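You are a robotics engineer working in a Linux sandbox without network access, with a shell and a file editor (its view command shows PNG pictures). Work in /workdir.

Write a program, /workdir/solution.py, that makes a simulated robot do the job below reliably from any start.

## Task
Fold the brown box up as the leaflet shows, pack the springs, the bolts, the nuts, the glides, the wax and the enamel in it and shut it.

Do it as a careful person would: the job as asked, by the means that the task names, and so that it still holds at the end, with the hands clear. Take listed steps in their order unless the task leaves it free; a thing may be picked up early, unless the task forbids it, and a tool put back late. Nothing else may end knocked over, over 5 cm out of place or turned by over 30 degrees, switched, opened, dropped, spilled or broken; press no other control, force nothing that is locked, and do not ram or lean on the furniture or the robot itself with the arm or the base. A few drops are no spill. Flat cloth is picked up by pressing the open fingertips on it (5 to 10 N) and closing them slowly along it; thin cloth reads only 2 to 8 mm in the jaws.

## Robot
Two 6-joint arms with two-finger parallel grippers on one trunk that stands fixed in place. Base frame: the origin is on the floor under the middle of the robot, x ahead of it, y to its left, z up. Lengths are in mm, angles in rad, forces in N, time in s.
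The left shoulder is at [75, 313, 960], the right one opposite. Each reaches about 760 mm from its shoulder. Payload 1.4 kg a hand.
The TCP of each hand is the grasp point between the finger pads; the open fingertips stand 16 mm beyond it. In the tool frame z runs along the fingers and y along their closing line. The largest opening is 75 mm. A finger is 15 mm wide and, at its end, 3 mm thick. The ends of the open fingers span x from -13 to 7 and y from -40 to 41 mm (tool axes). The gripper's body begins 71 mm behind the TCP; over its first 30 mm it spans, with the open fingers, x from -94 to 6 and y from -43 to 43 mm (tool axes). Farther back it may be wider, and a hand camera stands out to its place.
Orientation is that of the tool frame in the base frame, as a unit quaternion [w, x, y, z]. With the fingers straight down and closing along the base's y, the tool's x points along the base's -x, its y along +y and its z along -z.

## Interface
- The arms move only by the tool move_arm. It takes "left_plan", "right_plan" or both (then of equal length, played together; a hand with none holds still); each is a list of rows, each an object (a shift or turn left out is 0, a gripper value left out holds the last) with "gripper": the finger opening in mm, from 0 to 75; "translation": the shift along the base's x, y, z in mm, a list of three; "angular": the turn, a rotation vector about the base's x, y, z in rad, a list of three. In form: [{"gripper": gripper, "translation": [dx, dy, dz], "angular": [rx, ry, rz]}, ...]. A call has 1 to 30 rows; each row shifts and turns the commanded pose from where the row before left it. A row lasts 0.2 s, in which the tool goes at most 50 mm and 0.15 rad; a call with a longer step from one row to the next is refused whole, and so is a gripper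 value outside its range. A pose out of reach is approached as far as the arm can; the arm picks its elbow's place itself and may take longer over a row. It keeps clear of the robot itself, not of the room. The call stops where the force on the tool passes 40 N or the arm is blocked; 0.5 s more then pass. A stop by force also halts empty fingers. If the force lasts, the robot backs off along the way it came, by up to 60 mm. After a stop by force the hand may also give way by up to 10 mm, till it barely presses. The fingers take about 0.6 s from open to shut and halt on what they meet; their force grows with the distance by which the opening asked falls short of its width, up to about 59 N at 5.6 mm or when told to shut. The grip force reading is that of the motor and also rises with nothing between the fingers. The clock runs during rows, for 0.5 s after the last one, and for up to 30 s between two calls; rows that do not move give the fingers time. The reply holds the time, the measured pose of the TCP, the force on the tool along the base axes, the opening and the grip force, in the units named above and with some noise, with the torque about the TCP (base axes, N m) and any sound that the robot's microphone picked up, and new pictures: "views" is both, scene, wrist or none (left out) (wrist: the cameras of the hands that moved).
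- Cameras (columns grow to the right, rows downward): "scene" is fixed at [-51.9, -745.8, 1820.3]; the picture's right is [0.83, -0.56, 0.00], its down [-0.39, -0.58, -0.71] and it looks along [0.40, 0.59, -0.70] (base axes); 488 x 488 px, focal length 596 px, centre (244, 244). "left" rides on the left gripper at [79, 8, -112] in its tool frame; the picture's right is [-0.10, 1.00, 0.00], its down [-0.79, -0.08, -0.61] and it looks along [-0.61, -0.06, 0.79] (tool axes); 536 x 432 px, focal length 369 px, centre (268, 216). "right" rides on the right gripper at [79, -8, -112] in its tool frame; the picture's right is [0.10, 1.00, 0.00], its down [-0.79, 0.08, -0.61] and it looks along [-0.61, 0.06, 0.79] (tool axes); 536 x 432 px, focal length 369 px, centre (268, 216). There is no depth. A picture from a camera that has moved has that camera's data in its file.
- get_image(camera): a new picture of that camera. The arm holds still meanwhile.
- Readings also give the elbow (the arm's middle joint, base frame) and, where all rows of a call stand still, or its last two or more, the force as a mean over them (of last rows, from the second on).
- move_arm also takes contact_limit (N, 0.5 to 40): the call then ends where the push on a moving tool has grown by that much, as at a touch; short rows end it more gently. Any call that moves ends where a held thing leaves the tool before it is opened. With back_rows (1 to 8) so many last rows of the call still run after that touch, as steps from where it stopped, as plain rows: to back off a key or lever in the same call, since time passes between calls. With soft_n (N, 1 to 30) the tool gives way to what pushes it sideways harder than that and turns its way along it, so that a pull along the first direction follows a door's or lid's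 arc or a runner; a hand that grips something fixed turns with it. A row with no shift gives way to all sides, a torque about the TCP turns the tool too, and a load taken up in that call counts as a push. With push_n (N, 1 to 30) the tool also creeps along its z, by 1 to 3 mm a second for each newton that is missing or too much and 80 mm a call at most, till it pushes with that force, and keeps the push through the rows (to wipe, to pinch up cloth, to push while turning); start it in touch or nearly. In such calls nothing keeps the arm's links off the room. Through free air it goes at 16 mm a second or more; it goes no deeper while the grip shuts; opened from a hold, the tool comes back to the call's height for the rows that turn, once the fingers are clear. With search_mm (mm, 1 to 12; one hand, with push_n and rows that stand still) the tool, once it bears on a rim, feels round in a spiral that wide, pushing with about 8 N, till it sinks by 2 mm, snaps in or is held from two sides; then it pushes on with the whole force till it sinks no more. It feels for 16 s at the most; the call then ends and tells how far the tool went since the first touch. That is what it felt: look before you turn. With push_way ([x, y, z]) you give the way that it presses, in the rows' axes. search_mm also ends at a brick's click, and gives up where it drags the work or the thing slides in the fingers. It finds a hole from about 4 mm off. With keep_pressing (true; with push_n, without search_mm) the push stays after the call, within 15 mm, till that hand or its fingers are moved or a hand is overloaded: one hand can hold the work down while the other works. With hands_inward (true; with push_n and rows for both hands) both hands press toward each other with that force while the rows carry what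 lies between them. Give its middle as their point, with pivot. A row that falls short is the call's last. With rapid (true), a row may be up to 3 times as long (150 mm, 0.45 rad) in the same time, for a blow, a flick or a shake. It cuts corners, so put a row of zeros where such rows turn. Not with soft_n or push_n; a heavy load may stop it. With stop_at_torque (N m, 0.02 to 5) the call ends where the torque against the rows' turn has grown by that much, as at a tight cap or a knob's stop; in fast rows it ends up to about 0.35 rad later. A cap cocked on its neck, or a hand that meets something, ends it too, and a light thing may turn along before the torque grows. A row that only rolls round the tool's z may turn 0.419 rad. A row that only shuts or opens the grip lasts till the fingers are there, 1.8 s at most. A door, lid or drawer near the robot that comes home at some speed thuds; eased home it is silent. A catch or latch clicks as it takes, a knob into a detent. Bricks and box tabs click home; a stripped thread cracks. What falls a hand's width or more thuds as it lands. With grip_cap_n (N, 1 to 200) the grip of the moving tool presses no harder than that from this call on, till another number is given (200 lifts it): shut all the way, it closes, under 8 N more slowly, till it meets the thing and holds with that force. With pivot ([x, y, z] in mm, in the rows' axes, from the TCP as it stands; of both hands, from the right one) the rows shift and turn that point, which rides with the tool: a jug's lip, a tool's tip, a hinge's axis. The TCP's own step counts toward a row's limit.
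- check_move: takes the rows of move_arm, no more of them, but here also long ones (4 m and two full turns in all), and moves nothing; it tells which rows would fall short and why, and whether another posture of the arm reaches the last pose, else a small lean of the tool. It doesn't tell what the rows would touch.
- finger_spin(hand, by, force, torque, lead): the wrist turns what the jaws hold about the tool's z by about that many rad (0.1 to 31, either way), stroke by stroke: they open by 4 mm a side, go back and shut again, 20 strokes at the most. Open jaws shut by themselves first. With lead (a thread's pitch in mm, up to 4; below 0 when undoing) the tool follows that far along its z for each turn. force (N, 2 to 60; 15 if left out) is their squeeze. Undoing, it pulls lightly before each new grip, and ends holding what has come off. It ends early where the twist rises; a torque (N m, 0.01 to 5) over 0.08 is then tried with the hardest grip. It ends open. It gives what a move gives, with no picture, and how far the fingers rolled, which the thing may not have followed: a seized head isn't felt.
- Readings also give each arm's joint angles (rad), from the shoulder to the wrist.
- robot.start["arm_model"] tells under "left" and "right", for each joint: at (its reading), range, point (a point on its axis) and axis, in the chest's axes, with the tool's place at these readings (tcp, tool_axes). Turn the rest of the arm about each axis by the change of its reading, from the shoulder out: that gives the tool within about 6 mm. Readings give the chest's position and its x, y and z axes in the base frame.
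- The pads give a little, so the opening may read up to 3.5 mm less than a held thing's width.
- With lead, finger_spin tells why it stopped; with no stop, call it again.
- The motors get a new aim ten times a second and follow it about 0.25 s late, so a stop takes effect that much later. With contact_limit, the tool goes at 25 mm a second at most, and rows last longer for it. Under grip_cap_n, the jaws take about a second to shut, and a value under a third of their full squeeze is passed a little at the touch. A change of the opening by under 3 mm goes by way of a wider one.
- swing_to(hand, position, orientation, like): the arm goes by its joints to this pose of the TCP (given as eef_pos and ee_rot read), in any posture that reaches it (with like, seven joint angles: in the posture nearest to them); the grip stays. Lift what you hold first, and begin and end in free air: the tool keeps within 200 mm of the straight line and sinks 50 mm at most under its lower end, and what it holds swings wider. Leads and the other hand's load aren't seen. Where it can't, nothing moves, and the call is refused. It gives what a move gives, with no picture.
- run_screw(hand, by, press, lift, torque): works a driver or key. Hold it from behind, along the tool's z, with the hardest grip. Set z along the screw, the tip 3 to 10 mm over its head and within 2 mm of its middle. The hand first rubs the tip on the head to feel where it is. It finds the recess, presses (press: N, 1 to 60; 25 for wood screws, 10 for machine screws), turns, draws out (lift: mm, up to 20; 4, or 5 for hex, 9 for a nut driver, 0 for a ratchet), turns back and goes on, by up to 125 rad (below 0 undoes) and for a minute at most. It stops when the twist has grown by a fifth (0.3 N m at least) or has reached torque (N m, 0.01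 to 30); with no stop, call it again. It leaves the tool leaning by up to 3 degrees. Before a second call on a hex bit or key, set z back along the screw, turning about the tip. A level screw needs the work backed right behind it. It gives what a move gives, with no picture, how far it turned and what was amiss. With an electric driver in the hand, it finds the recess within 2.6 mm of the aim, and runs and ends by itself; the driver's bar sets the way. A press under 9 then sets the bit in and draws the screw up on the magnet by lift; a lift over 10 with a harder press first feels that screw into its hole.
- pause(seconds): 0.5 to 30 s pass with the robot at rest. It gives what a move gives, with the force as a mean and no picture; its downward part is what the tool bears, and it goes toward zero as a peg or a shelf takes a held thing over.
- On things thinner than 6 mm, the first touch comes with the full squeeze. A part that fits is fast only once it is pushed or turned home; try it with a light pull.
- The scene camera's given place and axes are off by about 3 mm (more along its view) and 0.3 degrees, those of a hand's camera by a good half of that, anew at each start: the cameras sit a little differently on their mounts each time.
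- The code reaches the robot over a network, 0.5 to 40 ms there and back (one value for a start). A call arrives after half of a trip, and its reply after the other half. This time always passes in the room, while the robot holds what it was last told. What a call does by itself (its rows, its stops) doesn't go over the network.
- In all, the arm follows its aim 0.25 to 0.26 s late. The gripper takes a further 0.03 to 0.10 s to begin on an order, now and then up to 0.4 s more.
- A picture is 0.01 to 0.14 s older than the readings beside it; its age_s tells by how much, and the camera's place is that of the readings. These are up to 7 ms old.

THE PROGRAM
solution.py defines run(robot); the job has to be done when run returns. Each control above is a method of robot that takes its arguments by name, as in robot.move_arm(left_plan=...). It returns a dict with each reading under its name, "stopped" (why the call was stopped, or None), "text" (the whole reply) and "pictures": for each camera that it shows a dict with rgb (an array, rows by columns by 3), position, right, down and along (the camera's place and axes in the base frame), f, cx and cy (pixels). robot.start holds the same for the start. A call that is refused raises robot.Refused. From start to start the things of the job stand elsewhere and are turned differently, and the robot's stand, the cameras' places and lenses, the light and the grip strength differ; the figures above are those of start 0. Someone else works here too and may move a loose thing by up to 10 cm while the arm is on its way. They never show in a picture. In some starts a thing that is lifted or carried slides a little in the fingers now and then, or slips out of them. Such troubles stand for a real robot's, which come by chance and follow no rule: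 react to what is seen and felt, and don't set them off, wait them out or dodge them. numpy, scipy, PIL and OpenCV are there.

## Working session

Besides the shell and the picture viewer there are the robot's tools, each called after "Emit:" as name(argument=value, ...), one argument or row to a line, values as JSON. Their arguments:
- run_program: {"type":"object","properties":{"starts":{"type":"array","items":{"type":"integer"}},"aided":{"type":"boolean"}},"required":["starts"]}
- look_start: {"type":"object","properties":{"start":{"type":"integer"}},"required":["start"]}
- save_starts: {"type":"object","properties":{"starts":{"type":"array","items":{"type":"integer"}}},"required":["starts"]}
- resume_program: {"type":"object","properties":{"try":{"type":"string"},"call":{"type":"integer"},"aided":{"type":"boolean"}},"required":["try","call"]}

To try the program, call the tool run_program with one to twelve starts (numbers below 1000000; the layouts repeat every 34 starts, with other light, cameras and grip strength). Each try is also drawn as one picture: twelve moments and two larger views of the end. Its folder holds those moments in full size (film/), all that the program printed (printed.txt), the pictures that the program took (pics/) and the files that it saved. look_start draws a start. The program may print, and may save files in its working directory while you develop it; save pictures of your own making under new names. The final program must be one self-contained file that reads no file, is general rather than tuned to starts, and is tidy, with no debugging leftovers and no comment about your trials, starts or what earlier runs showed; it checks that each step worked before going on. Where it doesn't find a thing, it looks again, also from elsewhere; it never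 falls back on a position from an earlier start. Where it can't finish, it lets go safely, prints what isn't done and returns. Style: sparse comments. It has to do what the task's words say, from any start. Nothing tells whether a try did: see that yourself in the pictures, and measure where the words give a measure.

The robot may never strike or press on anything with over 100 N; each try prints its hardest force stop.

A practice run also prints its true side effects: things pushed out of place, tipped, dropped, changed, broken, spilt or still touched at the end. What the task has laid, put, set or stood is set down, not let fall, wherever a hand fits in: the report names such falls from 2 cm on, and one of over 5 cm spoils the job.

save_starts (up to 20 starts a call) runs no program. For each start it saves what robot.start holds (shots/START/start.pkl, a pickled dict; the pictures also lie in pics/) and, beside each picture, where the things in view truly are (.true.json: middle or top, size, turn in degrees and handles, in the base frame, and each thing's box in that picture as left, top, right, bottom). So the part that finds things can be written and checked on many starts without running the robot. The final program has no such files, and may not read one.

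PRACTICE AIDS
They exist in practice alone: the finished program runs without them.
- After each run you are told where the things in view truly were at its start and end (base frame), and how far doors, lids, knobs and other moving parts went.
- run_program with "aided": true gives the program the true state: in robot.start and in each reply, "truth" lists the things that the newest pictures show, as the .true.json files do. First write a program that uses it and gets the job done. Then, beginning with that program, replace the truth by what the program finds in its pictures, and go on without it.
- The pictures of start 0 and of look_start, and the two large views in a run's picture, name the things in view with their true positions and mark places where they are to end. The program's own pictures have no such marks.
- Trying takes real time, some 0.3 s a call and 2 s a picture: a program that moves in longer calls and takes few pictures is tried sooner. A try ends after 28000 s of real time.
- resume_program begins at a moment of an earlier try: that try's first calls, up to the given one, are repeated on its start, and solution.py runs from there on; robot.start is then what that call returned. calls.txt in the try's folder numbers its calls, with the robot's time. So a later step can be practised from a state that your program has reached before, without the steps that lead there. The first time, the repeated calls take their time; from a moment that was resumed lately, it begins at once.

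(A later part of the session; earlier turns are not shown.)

View /workdir/pics/m.png

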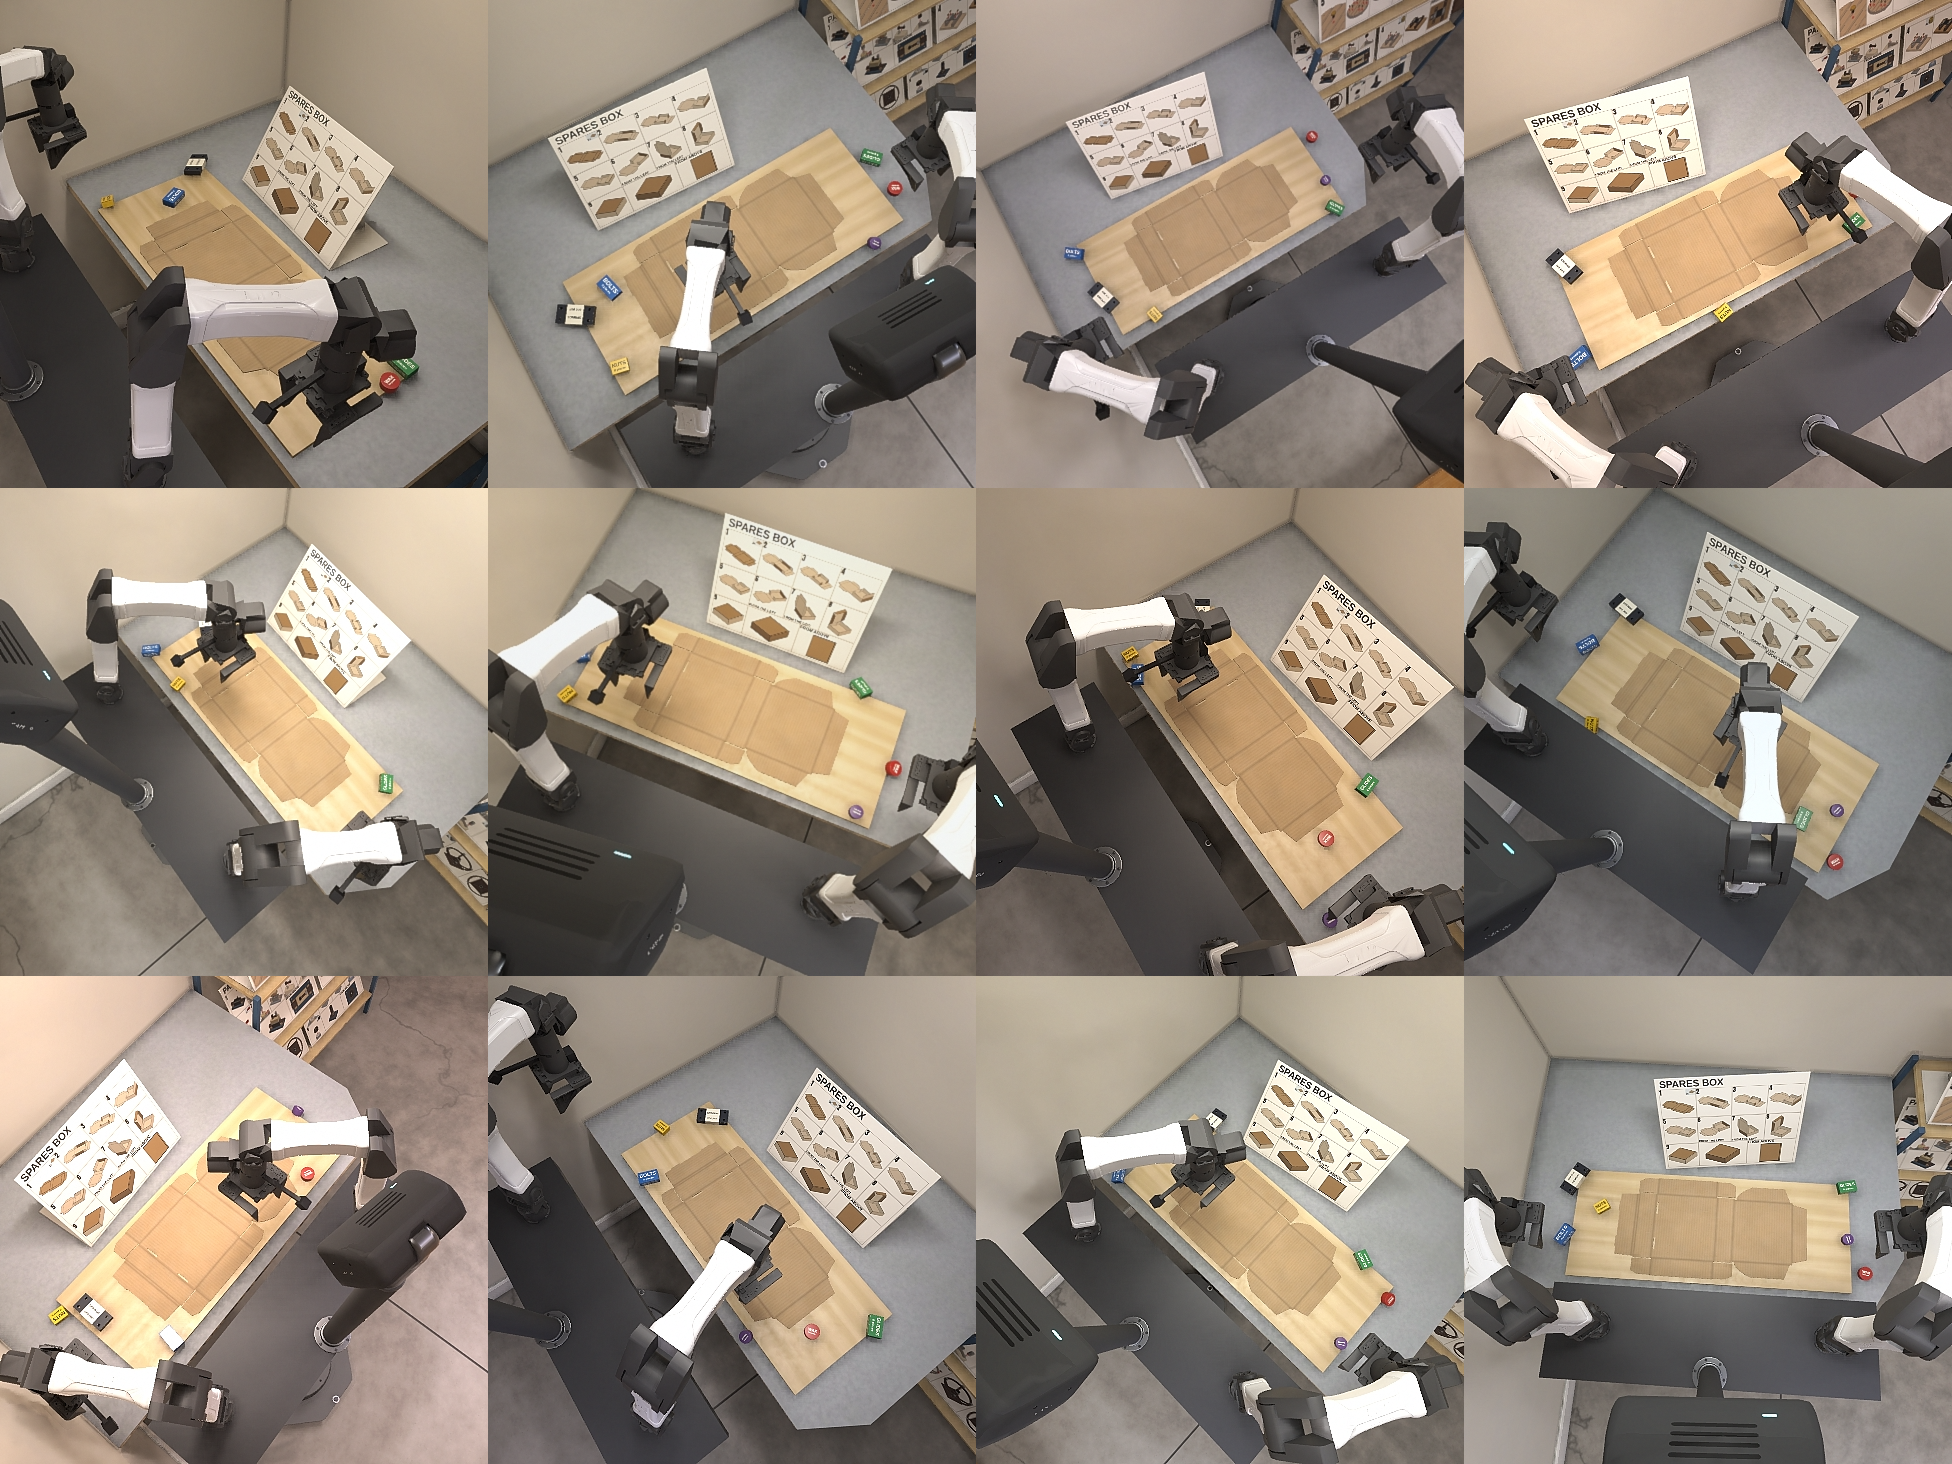

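View /workdir/pics/s0.png

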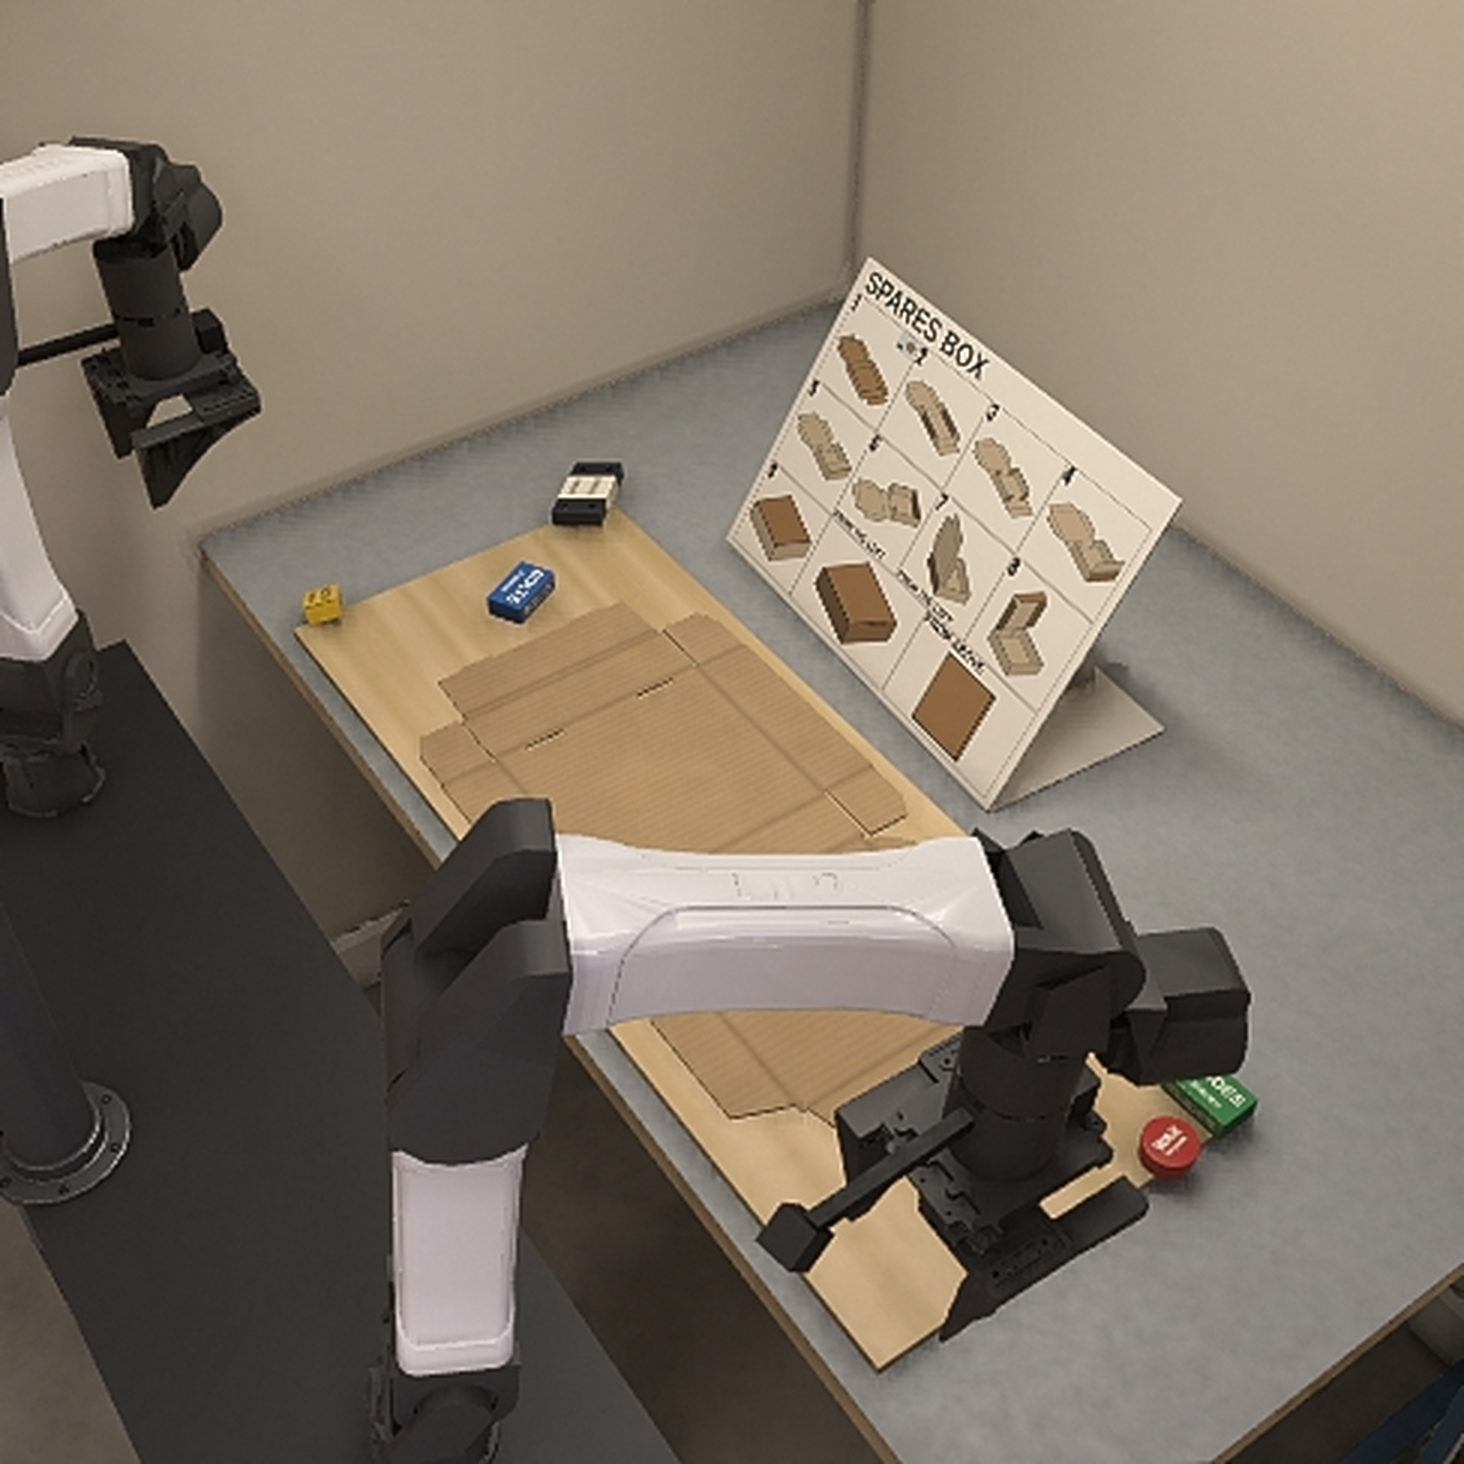

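```bash
cd /workdir; python3 -c "
import json,pickle
for i in range(20):
    T={}
    for c in ['scene','left','right']:
        for t in json.load(open(f'shots/{i}/pics/000_{c}.true.json'))['things']: T[t['name']]=t
    b=T['brown box']
    s=pickle.load(open(f'shots/{i}/start.pkl','rb'))
    print(i,b['centre'],b['size'],b['yaw'],b['foot_top_z'],T['brown box inside']['size'],'chest',s['chest position'], 'L',s['left_eef_pos'],'R',s['right_eef_pos'])
    print('    ',' | '.join(f\"{n} {[int(x) for x in T[n]['centre']]} y{int(T[n]['yaw'])} t{T[n]['tilt']}\" for n in ['springs','bolts','nuts','glides','wax','enamel'] if n in T))
    if i<4: print('    ',[ (n,T[n]['size']) for n in ['springs','bolts','nuts','glides','wax','enamel'] if n in T])
"
python3 - <<'E'
import json,numpy as np,collections
D=collections.defaultdict(list)
for i in range(20):
    T={}
    for c in ['scene','left','right']:
        for t in json.load(open(f'/workdir/shots/{i}/pics/000_{c}.true.json'))['things']: T[t['name']]=t
    b=T['brown box'];a=np.radians(b['yaw']+180);R=np.array([[np.cos(a),-np.sin(a),0],[np.sin(a),np.cos(a),0],[0,0,1]])
    for n,t in T.items():
        if 'pivot' in t:
            D[n].append(np.r_[R.T@(np.array(t['centre'])-b['centre']),R.T@(np.array(t['pivot'])-b['centre']),R.T@t['axis'],R.T@(np.array(t.get('handles',[b['centre']])[0])-b['centre'])])
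np.set_printoptions(precision=1,suppress=True,linewidth=200)
for n,v in D.items():
    v=np.array(v);print(n,len(v),v.mean(0),'sd',v.std(0).max().round(1))
E
```

```text
0 [489.0, 143.0, 752.0] [203.0, 193.0, 3.0] -180.0 [751.0, 754.0] [176.0, 156.0] chest [-0.0, 0.1, 960.0] L [230.0, 496.5, 962.7] R [282.9, -422.3, 996.9]
     springs [640, 504, 757] y-135 t10 | bolts [509, 406, 761] y-152 t0 | nuts [353, 497, 759] y-113 t23 | glides [635, -345, 761] y-88 t0 | wax [580, -361, 760] y8 t0 | enamel [682, -265, 757] y-92 t85
     [('springs', [100.0, 49.0, 16.0]), ('bolts', [60.0, 36.0, 20.0]), ('nuts', [42.0, 32.0, 19.0]), ('glides', [56.0, 36.0, 20.0]), ('wax', [40.0, 40.0, 19.0]), ('enamel', [34.0, 34.0, 19.0])]
1 [410.0, 52.0, 752.0] [203.0, 193.0, 3.0] -180.0 [751.0, 754.0] [176.0, 156.0] chest [-0.1, 0.1, 960.1] L [258.5, 87.4, 1004.6] R [255.2, -467.6, 963.5]
     springs [481, 409, 758] y53 t10 | bolts [496, 303, 761] y-168 t0 | nuts [306, 376, 760] y-105 t0 | glides [439, -501, 750] y39 t0 | wax [327, -497, 749] y58 t0 | enamel [229, -350, 756] y42 t29
     [('springs', [100.0, 49.0, 16.0]), ('bolts', [60.0, 36.0, 20.0]), ('nuts', [42.0, 32.0, 19.0]), ('glides', [56.0, 36.0, 20.0]), ('wax', [40.0, 40.0, 19.0]), ('enamel', [34.0, 34.0, 19.0])]
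2 [460.0, 152.0, 752.0] [203.0, 193.0, 3.0] -180.0 [751.0, 754.0] [176.0, 156.0] chest [-0.2, 0.1, 959.9] L [227.9, 501.0, 1007.6] R [285.7, -417.9, 962.4]
     springs [426, 497, 759] y17 t0 | bolts [605, 515, 758] y-128 t13 | nuts [294, 379, 760] y12 t0 | glides [295, -319, 761] y-150 t0 | wax [558, -403, 749] y-175 t0 | enamel [394, -347, 760] y178 t0
     [('springs', [100.0, 49.0, 16.0]), ('bolts', [60.0, 36.0, 20.0]), ('nuts', [42.0, 32.0, 19.0]), ('glides', [56.0, 36.0, 20.0]), ('wax', [40.0, 40.0, 19.0]), ('enamel', [34.0, 34.0, 19.0])]
3 [501.0, 48.0, 752.0] [203.0, 193.0, 3.0] 179.0 [751.0, 754.0] [176.0, 156.0] chest [0.2, 0.0, 959.9] L [270.4, 446.2, 964.2] R [362.9, -229.8, 963.6]
     springs [638, 366, 759] y-161 t0 | bolts [393, 432, 755] y101 t11 | nuts [313, 43, 755] y102 t20 | glides [352, -410, 761] y-78 t0 | wax [434, -475, 756] y-141 t22 | enamel [518, -392, 760] y175 t0
     [('springs', [100.0, 49.0, 16.0]), ('bolts', [60.0, 36.0, 20.0]), ('nuts', [42.0, 32.0, 19.0]), ('glides', [56.0, 36.0, 20.0]), ('wax', [40.0, 40.0, 19.0]), ('enamel', [34.0, 34.0, 19.0])]
4 [410.0, 52.0, 752.0] [203.0, 193.0, 3.0] -180.0 [751.0, 754.0] [176.0, 156.0] chest [-0.1, -0.0, 959.9] L [315.2, 114.3, 988.0] R [254.9, -466.3, 960.9]
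     springs [469, 394, 759] y-120 t0 | bolts [253, 420, 757] y-37 t13 | nuts [250, 254, 760] y14 t0 | glides [549, -411, 761] y41 t0 | wax [382, -504, 749] y65 t0 | enamel [265, -391, 760] y177 t0
5 [448.0, 120.0, 752.0] [203.0, 193.0, 3.0] 179.0 [751.0, 754.0] [176.0, 156.0] chest [0.0, 0.1, 959.9] L [322.5, 230.7, 963.6] R [287.7, -421.7, 963.4]
     springs [564, 471, 758] y59 t11 | bolts [439, 493, 756] y-153 t12 | nuts [305, 469, 760] y158 t0 | glides [621, -261, 758] y49 t16 | wax [437, -403, 756] y175 t25 | enamel [293, -344, 760] y86 t0
6 [448.0, 172.0, 752.0] [203.0, 193.0, 3.0] -179.0 [751.0, 754.0] [176.0, 156.0] chest [-0.1, -0.0, 959.9] L [310.1, 247.4, 963.2] R [295.8, -397.9, 982.1]
     springs [562, 515, 759] y-126 t0 | bolts [284, 440, 761] y-122 t0 | nuts [300, 512, 760] y1 t0 | glides [620, -197, 761] y15 t0 | wax [440, -243, 760] y-169 t0 | enamel [328, -398, 749] y173 t0
7 [360.0, 38.0, 752.0] [203.0, 193.0, 3.0] -180.0 [751.0, 754.0] [176.0, 156.0] chest [0.1, 0.1, 960.0] L [267.1, 450.3, 963.0] R [302.7, -140.2, 964.0]
     springs [524, 380, 759] y-98 t0 | bolts [369, 407, 756] y153 t13 | nuts [183, 248, 759] y-155 t24 | glides [287, -369, 761] y-173 t0 | wax [242, -497, 749] y-29 t0 | enamel [356, -434, 760] y-13 t0
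8 [410.0, 14.0, 752.0] [203.0, 193.0, 3.0] 180.0 [751.0, 754.0] [176.0, 156.0] chest [-0.0, -0.2, 959.8] L [273.4, 438.5, 991.9] R [249.3, -110.7, 1020.8]
     springs [476, 323, 759] y179 t0 | bolts [270, 245, 761] y-9 t0 | nuts [544, 385, 749] y78 t0 | wax [273, -351, 760] y66 t0 | enamel [422, -506, 757] y163 t38
9 [510.0, 47.0, 752.0] [203.0, 193.0, 3.0] -180.0 [751.0, 754.0] [176.0, 156.0] chest [-0.1, -0.3, 959.9] L [257.4, 460.3, 1021.6] R [352.2, -178.9, 964.1]
     springs [648, 335, 759] y-41 t0 | bolts [365, 267, 761] y-21 t0 | nuts [492, 395, 760] y104 t0 | glides [619, -457, 761] y-139 t0 | wax [475, -371, 760] y-54 t0 | enamel [329, -279, 755] y14 t25
10 [410.0, 52.0, 752.0] [203.0, 193.0, 3.0] -180.0 [751.0, 754.0] [176.0, 156.0] chest [0.2, -0.0, 960.0] L [313.7, 120.1, 994.6] R [259.7, -465.0, 962.7]
     springs [599, 329, 756] y-173 t9 | bolts [245, 420, 756] y-142 t24 | nuts [469, 301, 760] y-115 t0 | glides [576, -339, 761] y64 t0 | wax [535, -467, 758] y179 t32 | enamel [337, -443, 760] y-54 t0
11 [360.0, 102.0, 752.0] [203.0, 193.0, 3.0] -180.0 [751.0, 754.0] [176.0, 156.0] chest [0.0, -0.0, 960.0] L [242.6, 479.4, 961.8] R [275.1, -440.5, 962.1]
     springs [495, 463, 757] y150 t11 | bolts [313, 468, 757] y-30 t14 | nuts [407, 363, 760] y-55 t0 | glides [519, -400, 761] y-78 t0 | wax [251, -451, 749] y-102 t0 | enamel [350, -397, 760] y17 t0
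12 [503.0, 51.0, 752.0] [203.0, 193.0, 3.0] -180.0 [751.0, 754.0] [176.0, 156.0] chest [-0.1, 0.1, 960.2] L [296.2, 157.5, 1004.5] R [259.6, -461.5, 963.2]
     springs [451, 367, 759] y10 t0 | bolts [613, 410, 758] y166 t20 | nuts [352, 413, 757] y-15 t30 | glides [401, -392, 761] y67 t0 | wax [515, -474, 756] y64 t22 | enamel [410, -473, 756] y-135 t28
13 [460.0, 102.0, 752.0] [203.0, 193.0, 3.0] -180.0 [751.0, 754.0] [176.0, 156.0] chest [0.2, -0.1, 960.1] L [294.4, 161.5, 1026.8] R [281.2, -425.9, 960.2]
     springs [530, 480, 755] y61 t7 | bolts [401, 467, 757] y119 t13 | nuts [293, 324, 760] y-147 t0 | glides [490, -369, 761] y28 t0 | wax [374, -441, 749] y167 t0 | enamel [276, -154, 755] y131 t25
14 [449.0, 136.0, 752.0] [203.0, 193.0, 3.0] 180.0 [751.0, 754.0] [176.0, 156.0] chest [0.0, -0.1, 960.1] L [235.1, 486.6, 962.5] R [280.0, -430.6, 989.8]
     springs [632, 454, 756] y-84 t16 | bolts [344, 516, 755] y-26 t18 | nuts [432, 396, 760] y150 t0 | glides [475, -449, 750] y-178 t0 | wax [383, -284, 760] y105 t0 | enamel [564, -443, 749] y119 t0
15 [460.0, 102.0, 752.0] [203.0, 193.0, 3.0] -180.0 [751.0, 754.0] [176.0, 156.0] chest [0.3, 0.1, 960.1] L [334.9, 209.0, 964.1] R [280.1, -428.2, 991.0]
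     springs [540, 434, 759] y36 t0 | bolts [296, 444, 761] y-61 t0 | nuts [329, 301, 760] y-177 t0 | glides [628, -268, 761] y-26 t0 | wax [503, -344, 760] y-153 t0 | enamel [278, -272, 755] y-176 t27
16 [410.0, 52.0, 752.0] [203.0, 193.0, 3.0] -180.0 [751.0, 754.0] [176.0, 156.0] chest [-0.0, -0.0, 959.8] L [254.8, 101.0, 1010.8] R [303.1, -141.3, 963.5]
     springs [384, 416, 755] y6 t15 | bolts [283, 342, 761] y-69 t0 | nuts [542, 397, 760] y-100 t0 | glides [514, -391, 761] y158 t0 | wax [258, -485, 749] y-131 t0 | enamel [232, -373, 757] y-51 t37
17 [360.0, 152.0, 752.0] [203.0, 193.0, 3.0] -180.0 [751.0, 754.0] [176.0, 156.0] chest [-0.1, 0.0, 960.2] L [335.7, 278.3, 963.8] R [270.7, -50.9, 964.0]
     springs [542, 449, 757] y46 t10 | bolts [335, 532, 755] y-101 t11 | nuts [397, 519, 756] y-64 t15 | glides [202, -244, 761] y-145 t0 | wax [380, -296, 760] y-117 t0 | enamel [410, -394, 749] y-58 t0
18 [497.0, 150.0, 752.0] [203.0, 193.0, 3.0] -178.0 [751.0, 754.0] [176.0, 156.0] chest [-0.0, -0.1, 960.0] L [310.9, 243.6, 963.4] R [287.4, -418.5, 961.8]
     springs [640, 472, 759] y-81 t0 | bolts [437, 532, 750] y-51 t0 | nuts [337, 477, 760] y125 t0 | glides [669, -364, 759] y-178 t37 | wax [421, -295, 760] y-10 t0 | enamel [416, -388, 749] y-147 t0
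19 [461.0, 96.0, 752.0] [203.0, 193.0, 3.0] 180.0 [751.0, 754.0] [176.0, 156.0] chest [0.1, 0.2, 960.1] L [245.3, 482.8, 963.2] R [308.9, -126.8, 964.0]
     springs [602, 426, 759] y-43 t0 | bolts [628, 306, 761] y38 t0 | nuts [295, 365, 760] y116 t0 | glides [506, -321, 761] y14 t0 | wax [295, -291, 760] y-9 t0 | enamel [608, -374, 760] y-114 t0
brown box right front ear 16 [-127.9  122.3    0.  -128.7   93.1    0.     1.     0.     0.  -123.9  145.2    0. ] sd 0.5
brown box inner wall 15 [  0.1 182.2   0.    0.  156.1   0.    1.    0.    0.    0.1 200.5   0. ] sd 0.7
brown box lid flap 16 [   0.  -354.8    0.    -0.  -332.8    0.    -1.    -0.     0.     0.1 -369.8    0. ] sd 1.6
brown box wall top 14 [ -0.  153.1   0.   -0.1 149.2   0.    1.    0.    0.    0.    0.    0. ] sd 0.6
brown box right lid wing 13 [-117.8 -244.9    0.   -96.9 -241.6    0.    -0.     1.     0.  -133.9 -257.     0. ] sd 1.1
brown box front wall 14 [  0.1 123.1   0.    0.   96.2   0.    1.    0.    0.    0.    0.    0. ] sd 0.6
brown box right side 18 [-128.1   -0.1    0.  -101.6    0.1    0.    -0.     1.     0.     0.     0.     0. ] sd 0.5
brown box right back ear 16 [-128.1 -122.7    0.  -128.9  -93.5    0.    -1.    -0.     0.  -123.9 -145.4    0. ] sd 0.7
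brown box lid 10 [  -0.1 -241.5    0.    -0.1 -149.7    0.    -1.    -0.     0.     0.     0.     0. ] sd 1.0
brown box back wall 9 [  -0.  -123.6    0.    -0.2  -96.8    0.    -1.    -0.     0.     0.     0.     0. ] sd 0.6
brown box left lid wing 4 [ 118.1 -244.5    0.    97.1 -241.3    0.     0.    -1.     0.   134.1 -257.2    0. ] sd 1.5
brown box left front ear 2 [128. 122.   0. 129.  93.   0.   1.   0.   0. 117. 145.   0.] sd 0.0
```

```bash
mkdir -p /workdir/dev && cd /workdir && cat > solution.py <<'E'
import numpy as np, pickle
from scipy.spatial.transform import Rotation as Rot

def quat2R(q): return Rot.from_quat([q[1],q[2],q[3],q[0]]).as_matrix()
DOWN=np.diag([-1.,1,-1])
def rv(v): return Rot.from_rotvec(v).as_matrix()

class Arm:
    def __init__(s,robot,name):
        s.r=robot;s.n=name
        s.p=np.array(robot.start[name+'_eef_pos']);s.R=quat2R(robot.start[name+'_ee_rot'])
    def go(s,p,R,g=None,views='none',**kw):
        p=np.array(p,float)
        d=p-s.p;w=Rot.from_matrix(R@s.R.T).as_rotvec()
        n=int(max(1,np.ceil(np.linalg.norm(d)/35),np.ceil(np.linalg.norm(w)/.12)))
        row={'translation':list(d/n),'angular':list(w/n)}
        if g is not None: row['gripper']=g
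        out=s.r.move_arm(**{s.n+'_plan':[row]*n+[{}]*2},views=views,**kw)
        s.p=p;s.R=R
        print(s.n,'cmd',p,'got',out[s.n+'_eef_pos'],'rot err',np.degrees(Rot.from_matrix(quat2R(out[s.n+'_ee_rot'])@R.T).as_rotvec()).round(1),out['stopped'])
        return out

def run(robot):
    T={t['name']:t for t in robot.start['truth']} if isinstance(robot.start['truth'],list) else None
    c=np.array(T['brown box']['centre'])
    L=Arm(robot,'left');R=Arm(robot,'right')
    o=L.go(c+[60,0,250],rv([0,-.5,0])@DOWN,views='both')
    print(o['text']);print(o.keys())
    for y in (60,-40,-140,-220):
        L.go(c+[180,y,200],rv([0,-.5,0])@DOWN,views='wrist')
    L.go(c+[0,0,250],DOWN,views='wrist')
    L.go(c+[-50,100,200],rv([0,-.3,0])@DOWN,views='wrist')
    L.go(c+[0,100,120],rv([0,-.0,0])@DOWN,views='both')
    L.go(c+[0,100,120],rv([0,-.0,0])@DOWN,g=0,views='both')
    R.go(c+[0,-250,200],DOWN,views='both')
    print(robot.check_move(left_plan=[{'translation':[600,0,0]}]))
E
```

```text
(no output)
```

Emit:
run_program(
  starts=[11],
  aided=true,
)

```text
start 11: the program ran to its end; ended at 19 s after 11 calls; force stops 0; side effects: none; picture: runs/002_start11/film.png
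truly, at the start (base frame, mm): brown box middle [360.0, 102.0, 752.0], turned -180.0 degrees; springs middle [495.0, 463.0, 757.0], turned 150.0 degrees; brown box inside top [360.0, 100.0, 754.0], turned -180.0 degrees; bolts middle [313.0, 468.0, 757.0], turned -30.0 degrees; nuts middle [407.0, 363.0, 760.0], turned -55.0 degrees; glides middle [519.0, -400.0, 761.0], turned -78.0 degrees; wax middle [251.0, -451.0, 749.0], turned -102.0 degrees; enamel middle [350.0, -397.0, 760.0], turned 17.0 degrees; brown box lid flap middle [360.0, -253.0, 752.0], turned to 0.0 degrees (shut 90.0, open 0.0); brown box inner wall middle [360.0, 284.0, 752.0], turned to 0.0 degrees (shut 90.0, open 0.0); brown box wall top middle [360.0, 255.0, 752.0], turned to 0.0 degrees (shut 90.0, open 0.0); brown box right front ear middle [232.0, 224.0, 752.0], turned to -0.0 degrees (shut 90.0, open 0.0); brown box front wall middle [360.0, 225.0, 752.0], turned to -0.0 degrees (shut 90.0, open 0.0); brown box right lid wing middle [242.0, -143.0, 752.0], turned to 0.0 degrees (shut 90.0, open 0.0); brown box lid middle [360.0, -139.0, 752.0], turned to 0.0 degrees (shut 90.0, open 0.0); brown box left front ear middle [488.0, 224.0, 752.0], turned to -0.0 degrees (shut 90.0, open 0.0)
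truly, at the end (base frame, mm): brown box middle [360.0, 102.0, 752.0], turned -180.0 degrees; springs middle [495.0, 463.0, 757.0], turned 150.0 degrees; brown box inside top [360.0, 100.0, 754.0], turned -180.0 degrees; bolts middle [313.0, 468.0, 757.0], turned -30.0 degrees; nuts middle [407.0, 363.0, 760.0], turned -55.0 degrees; glides middle [519.0, -400.0, 761.0], turned -78.0 degrees; brown box inner wall middle [360.0, 284.0, 752.0], turned to 0.0 degrees (shut 90.0, open 0.0); brown box wall top middle [360.0, 255.0, 752.0], turned to 0.0 degrees (shut 90.0, open 0.0); brown box front wall middle [360.0, 225.0, 752.0], turned to -0.0 degrees (shut 90.0, open 0.0); brown box lid middle [360.0, -139.0, 752.0], turned to 0.0 degrees (shut 90.0, open 0.0); brown box right front ear middle [232.0, 224.0, 752.0], turned to -0.0 degrees (shut 90.0, open 0.0); brown box left front ear middle [488.0, 224.0, 752.0], turned to -0.0 degrees (shut 90.0, open 0.0); brown box lid flap middle [360.0, -253.0, 752.0], turned to 0.0 degrees (shut 90.0, open 0.0); brown box left lid wing middle [478.0, -143.0, 752.0], turned to 0.0 degrees (shut 90.0, open 0.0); brown box right lid wing middle [242.0, -143.0, 752.0], turned to 0.0 degrees (shut 90.0, open 0.0); brown box back wall middle [360.0, -21.0, 752.0], turned to -0.0 degrees (shut 90.0, open 0.0)
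truly, parts that move: brown box lid flap turns from 90 (shut) to 0 (open) degrees: 0 at the start, 0 to 0 on the way, 0 at the end; brown box inner wall turns from 90 (shut) to 0 (open) degrees: 0 at the start, 0 to 0 on the way, 0 at the end; brown box wall top turns from 90 (shut) to 0 (open) degrees: 0 at the start, 0 to 0 on the way, 0 at the end; brown box right front ear turns from 90 (shut) to 0 (open) degrees: -0 at the start, -0 to -0 on the way, -0 at the end; brown box front wall turns from 90 (shut) to 0 (open) degrees: -0 at the start, -0 to -0 on the way, -0 at the end; brown box right lid wing turns from 90 (shut) to 0 (open) degrees: 0 at the start, 0 to 0 on the way, 0 at the end; brown box lid turns from 90 (shut) to 0 (open) degrees: 0 at the start, 0 to 0 on the way, 0 at the end; brown box left front ear turns from 90 (shut) to 0 (open) degrees: -0 at the start, -0 to -0 on the way, -0 at the end
'size': [176.0, 156.0], 'yaw': -180.0}, {'name': 'bolts', 'centre': [313.0, 468.0, 757.0], 'size': [60.0, 36.0, 20.0], 'yaw': -30.0, 'tilt': 14, 'foot_top_z': [740.0, 774.0]}, {'name': 'nuts', 'centre': [407.0, 363.0, 760.0], 'size': [42.0, 32.0, 19.0], 'yaw': -55.0, 'tilt': 0, 'foot_top_z': [751.0, 770.0]}, {'name': 'glides', 'centre': [519.0, -400.0, 761.0], 'size': [56.0, 36.0, 20.0], 'yaw': -78.0, 'tilt': 0, 'foot_top_z': [751.0, 771.0]}, {'name': 'brown box inner wall', 'centre': [360.0, 284.0, 752.0], 'handles': [[360.0, 303.0, 752.0]], 'moves': 'turns', 'axis': [1.0, 0.0, 0.0], 'pivot': [360.0, 258.0, 752.0], 'now': 0.0, 'shut_open': [90.0, 0.0]}, {'name': 'brown box wall top', 'centre': [360.0, 255.0, 752.0], 'moves': 'turns', 'axis': [1.0, 0.0, 0.0], 'pivot': [360.0, 251.0, 752.0], 'now': 0.0, 'shut_open': [90.0, 0.0]}, {'name': 'brown box front wall',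 'centre': [360.0, 225.0, 752.0], 'moves': 'turns', 'axis': [1.0, 0.0, 0.0], 'pivot': [360.0, 198.0, 752.0], 'now': -0.0, 'shut_open': [90.0, 0.0]}, {'name': 'brown box lid', 'centre': [360.0, -139.0, 752.0], 'moves': 'turns', 'axis': [-1.0, 0.0, 0.0], 'pivot': [360.0, -48.0, 752.0], 'now': 0.0, 'shut_open': [90.0, 0.0]}, {'name': 'brown box right front ear', 'centre': [232.0, 224.0, 752.0], 'handles': [[236.0, 247.0, 752.0]], 'moves': 'turns', 'axis': [1.0, 0.0, 0.0], 'pivot': [231.0, 195.0, 752.0], 'now': -0.0, 'shut_open': [90.0, 0.0]}, {'name': 'brown box left front ear', 'centre': [488.0, 224.0, 752.0], 'handles': [[477.0, 247.0, 752.0]], 'moves': 'turns', 'axis': [1.0, 0.0, 0.0], 'pivot': [489.0, 195.0, 752.0], 'now': -0.0, 'shut_open': [90.0, 0.0]}, {'name': 'brown box lid flap', 'centre': [360.0, -253.0, 752.0], 'handles': [[360.0, -268.0, 752.0]], 'moves': 'turns', 'axis': [-1.0, 0.0, 0.0], 'pivot': [360.0, -231.0, 752.0], 'now': 0.0, 'shut_open': [90.0, 0.0]}, {'name': 'brown box left lid wing', 'centre': [478.0, -143.0, 752.0], 'handles': [[494.0, -155.0, 752.0]], 'moves': 'turns', 'axis': [0.0, -1.0, 0.0], 'pivot': [457.0, -139.0, 752.0], 'now': 0.0, 'shut_open': [90.0, 0.0]}, {'name': 'brown box right lid wing', 'centre': [242.0, -143.0, 752.0], 'handles': [[226.0, -155.0, 752.0]], 'moves': 'turns', 'axis': [0.0, 1.0, 0.0], 'pivot': [263.0, -140.0, 752.0], 'now': 0.0, 'shut_open': [90.0, 0.0]}, {'name': 'brown box back wall', 'centre': [360.0, -21.0, 752.0], 'moves': 'turns', 'axis': [-1.0, 0.0, 0.0], 'pivot': [360.0, 5.0, 752.0], 'now': -0.0, 'shut_open': [90.0, 0.0]}], 'pictures': {}}
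```

```bash
cd /workdir/runs/002_start11; ls . pics film; cat calls.txt | cut -c1-200; cut -c1-400 printed.txt | head -60
```

```text
.:
calls.txt
film
film.png
pics
printed.txt
solution.py

film:
00_0s.png
01_3s.png
02_3s.png
03_9s.png
04_9s.png
05_14s.png
06_14s.png
07_16s.png
08_16s.png
09_19s.png
10_19s.png
11_19s.png

pics:
000_left.json
000_left.png
000_right.json
000_right.png
000_scene.json
000_scene.png
001_left.json
001_left.png
001_scene.json
001_scene.png
002_left.json
002_left.png
003_left.json
003_left.png
004_left.json
004_left.png
005_left.json
005_left.png
007_left.json
007_left.png
008_left.json
008_left.png
009_left.json
009_left.png
009_scene.json
009_scene.png
010_left.json
010_left.png
010_scene.json
010_scene.png
011_right.json
011_right.png
011_scene.json
011_scene.png
1 3.4 s move_arm
2 5.3 s move_arm
3 6.9 s move_arm
4 7.8 s move_arm
5 8.5 s move_arm
6 11.2 s move_arm
7 13.0 s move_arm
8 14.5 s move_arm
9 16.2 s move_arm
10 19.0 s move_arm
11 19.0 s check_move
left cmd [ 420.  102. 1002.] got [417.2, 103.2, 1002.4] rot err [-0.1  0.3 -0.6] None
time: 3.4
left_eef_pos: [417.2, 103.2, 1002.4]
left_ee_rot: [0.245, 0.005, 0.97, -0.002]
left_contact_force: [-2.5, 1.6, -0.9]
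left_mean force: [-1.89, 0.63, -0.89]
left_moment: [0.01, 0.03, -0.04]
left_grip_width: 74.8
left_finger_force: 0.0
left_joint angles: [0.555, 0.271, 0.0, 1.45, 0.988, 1.817, 0.489]
left_elbow: [135.9, 248.0, 1216.3]
right_eef_pos: [274.9, -440.6, 962.1]
right_ee_rot: [-0.005, 0.005, 1.0, -0.001]
right_contact_force: [-0.8, -0.6, 0.0]
right_mean force: [-0.14, 0.08, -0.14]
right_moment: [0.02, -0.01, -0.03]
right_grip_width: 75.0
right_finger_force: 0.0
right_joint angles: [-0.494, 0.096, 0.0, 1.798, 1.255, 1.578, -0.487]
right_elbow: [100.6, -322.9, 1220.9]
left joints allow a turn about the tool's z of: [2.618, -1.571]
chest position: [0.0, -0.0, 960.0]
chest axes: [[1.0, 0.0, 0.0], [0.0, 1.0, 0.0], [0.0, 0.0, 1.0]]
dict_keys(['stopped', 'text', 'time', 'left_eef_pos', 'left_ee_rot', 'left_contact_force', 'left_mean force', 'left_moment', 'left_grip_width', 'left_finger_force', 'left_joint angles', 'left_elbow', 'right_eef_pos', 'right_ee_rot', 'right_contact_force', 'right_mean force', 'right_moment', 'right_grip_width', 'right_finger_force', 'right_joint angles', 'right_elbow', "left joints allow a turn abo
left cmd [540. 162. 952.] got [537.8, 164.8, 953.3] rot err [0.1 0.2 0.6] None
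left cmd [540.  62. 952.] got [541.2, 61.2, 953.4] rot err [-0.5 -0.4 -0.7] None
left cmd [540. -38. 952.] got [542.1, 24.9, 954.2] rot err [-0.7 -0.9 -0.8] None
left cmd [ 540. -118.  952.] got [540.4, 24.8, 953.7] rot err [-0.7 -0.5 -0.6] None
left cmd [ 360.  102. 1002.] got [359.8, 246.9, 1001.3] rot err [ 0.2 -0.2  0.5] None
left cmd [310. 202. 952.] got [306.8, 347.0, 950.4] rot err [0.3 0.4 0.6] None
left cmd [360. 202. 872.] got [358.8, 345.6, 870.5] rot err [-0.3 -0.6 -0.6] None
left cmd [360. 202. 872.] got [358.4, 346.8, 870.9] rot err [-0.5 -0.2 -0.3] None
right cmd [ 360. -148.  952.] got [360.6, -147.4, 952.4] rot err [ 0.3 -0.1  0.7] None
{'stopped': None, 'text': 'left hand would fall short: row 1 (row 1: joint 4 at its end (1 is at the shoulder); short by 432.0 mm and 0.0 rad; no clear posture reaches the last pose from here)', 'left hand would fall short': 'row 1 (row 1: joint 4 at its end (1 is at the shoulder); short by 432.0 mm and 0.0 rad; no clear posture reaches the last pose from here)', 'truth': [{'name': 'brown box', 'c
```

```bash
cd /workdir; cat > dev/mont.py <<'E'
import sys
from PIL import Image, ImageDraw
def mont(files,out,cols=3,scale=1.0):
    ims=[Image.open(f).convert('RGB') for f in files]
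    w=int(max(i.width for i in ims)*scale);h=int(max(i.height for i in ims)*scale)
    rows=(len(ims)+cols-1)//cols
    W=Image.new('RGB',(w*cols,h*rows))
    for k,(f,i) in enumerate(zip(files,ims)):
        i=i.resize((int(i.width*scale),int(i.height*scale)),Image.LANCZOS)
        ImageDraw.Draw(i).text((3,3),'/'.join(f.split('/')[-1:]),fill=(255,255,0))
        W.paste(i,((k%cols)*w,(k//cols)*h))
    W.save(out)
if __name__=='__main__':
    mont(sys.argv[3:],'/workdir/pics/m.png',int(sys.argv[1]),float(sys.argv[2]))
E
cd runs/002_start11/pics; python3 /workdir/dev/mont.py 3 1 001_left.png 002_left.png 003_left.png 004_left.png 007_left.png 009_left.png 010_left.png 011_right.png 011_scene.png
```

```text
(no output)
```

View /workdir/pics/m.png

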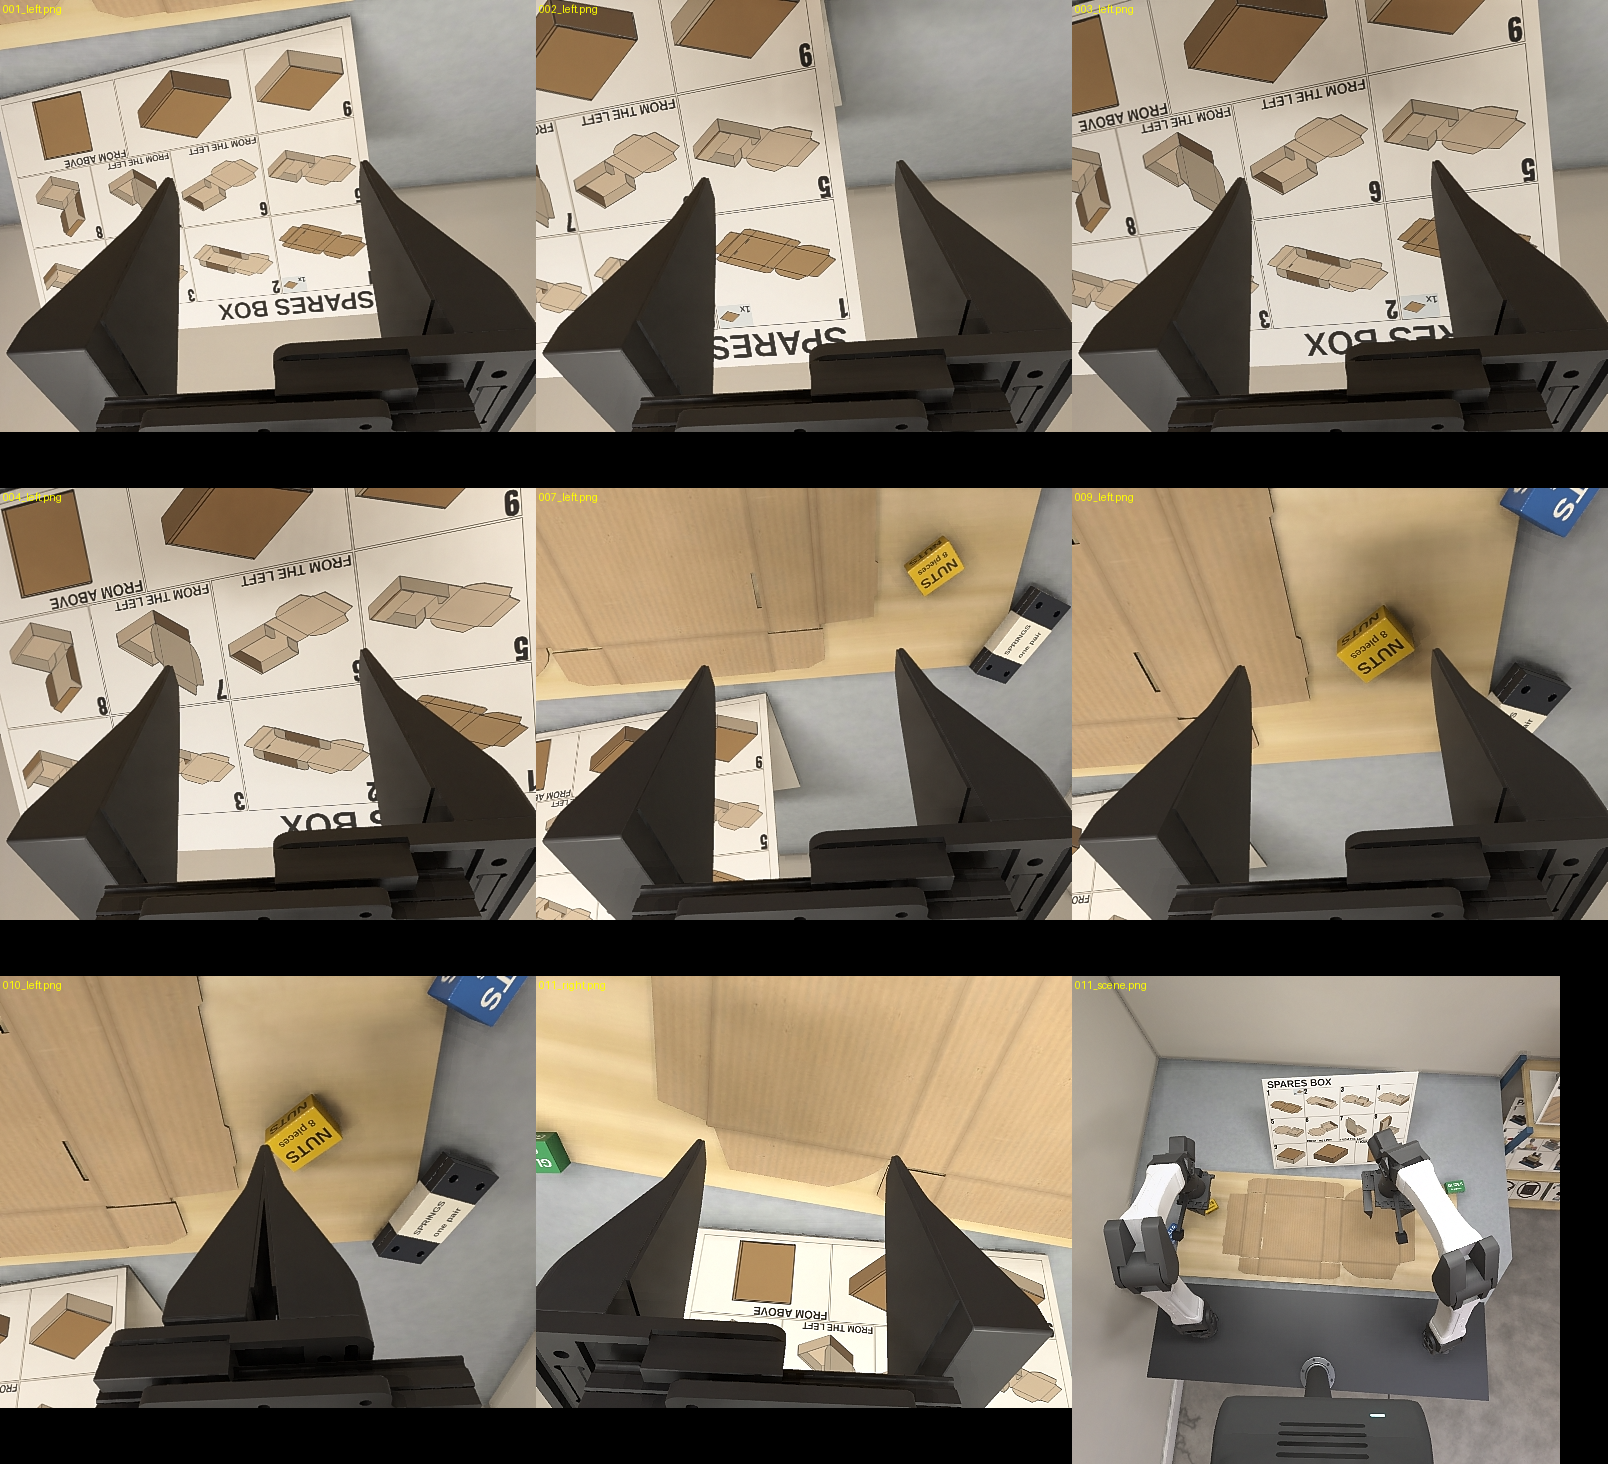

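```bash
cd /workdir && python3 - <<'E'
s=open('solution.py').read()
s=s[:s.index('def run(')]+'''def run(robot):
    T={t['name']:t for t in robot.start['truth']}
    c=np.array(T['brown box']['centre'])
    L=Arm(robot,'left');R=Arm(robot,'right')
    L.go(c+[150,30,330],rv([0,-.8,0])@DOWN,g=75,views='wrist')
    L.go(c+[230,30,330],rv([0,-.8,0])@DOWN,views='wrist')
    L.go(c+[230,-50,330],rv([0,-.8,0])@DOWN,views='wrist')
    for d in ([0,-100,0],[-100,-100,0],[-200,-100,0],[-200,-300,-100],[-200,-200,-200]):
        print(d,robot.check_move(left_plan=[{'translation':d}])['text'])
    L.go(c+[0,250,250],DOWN)
    R.go(c+[150,-200,330],rv([0,-.8,0])@DOWN,g=75,views='wrist')
    R.go(c+[230,-200,330],rv([0,-.8,0])@DOWN,views='wrist')
    R.go(c+[230,-130,330],rv([0,-.8,0])@DOWN,views='wrist')
    R.go(c+[180,-200,260],rv([0,-.8,0])@DOWN,views='wrist')
    o=R.go(c+[0,-200,200],DOWN,views='wrist')
    for d in ([0,100,0],[0,150,0],[0,200,0],[0,300,0],[0,200,-150],[100,200,-150],[200,0,-150],[300,0,-150]):
        print(d,robot.check_move(right_plan=[{'translation':d}])['text'])
    o=R.go(c+[0,0,200],DOWN,views='both')
    print(o['text'])
'''
open('solution.py','w').write(s)
E
```

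```text
(no output)
```

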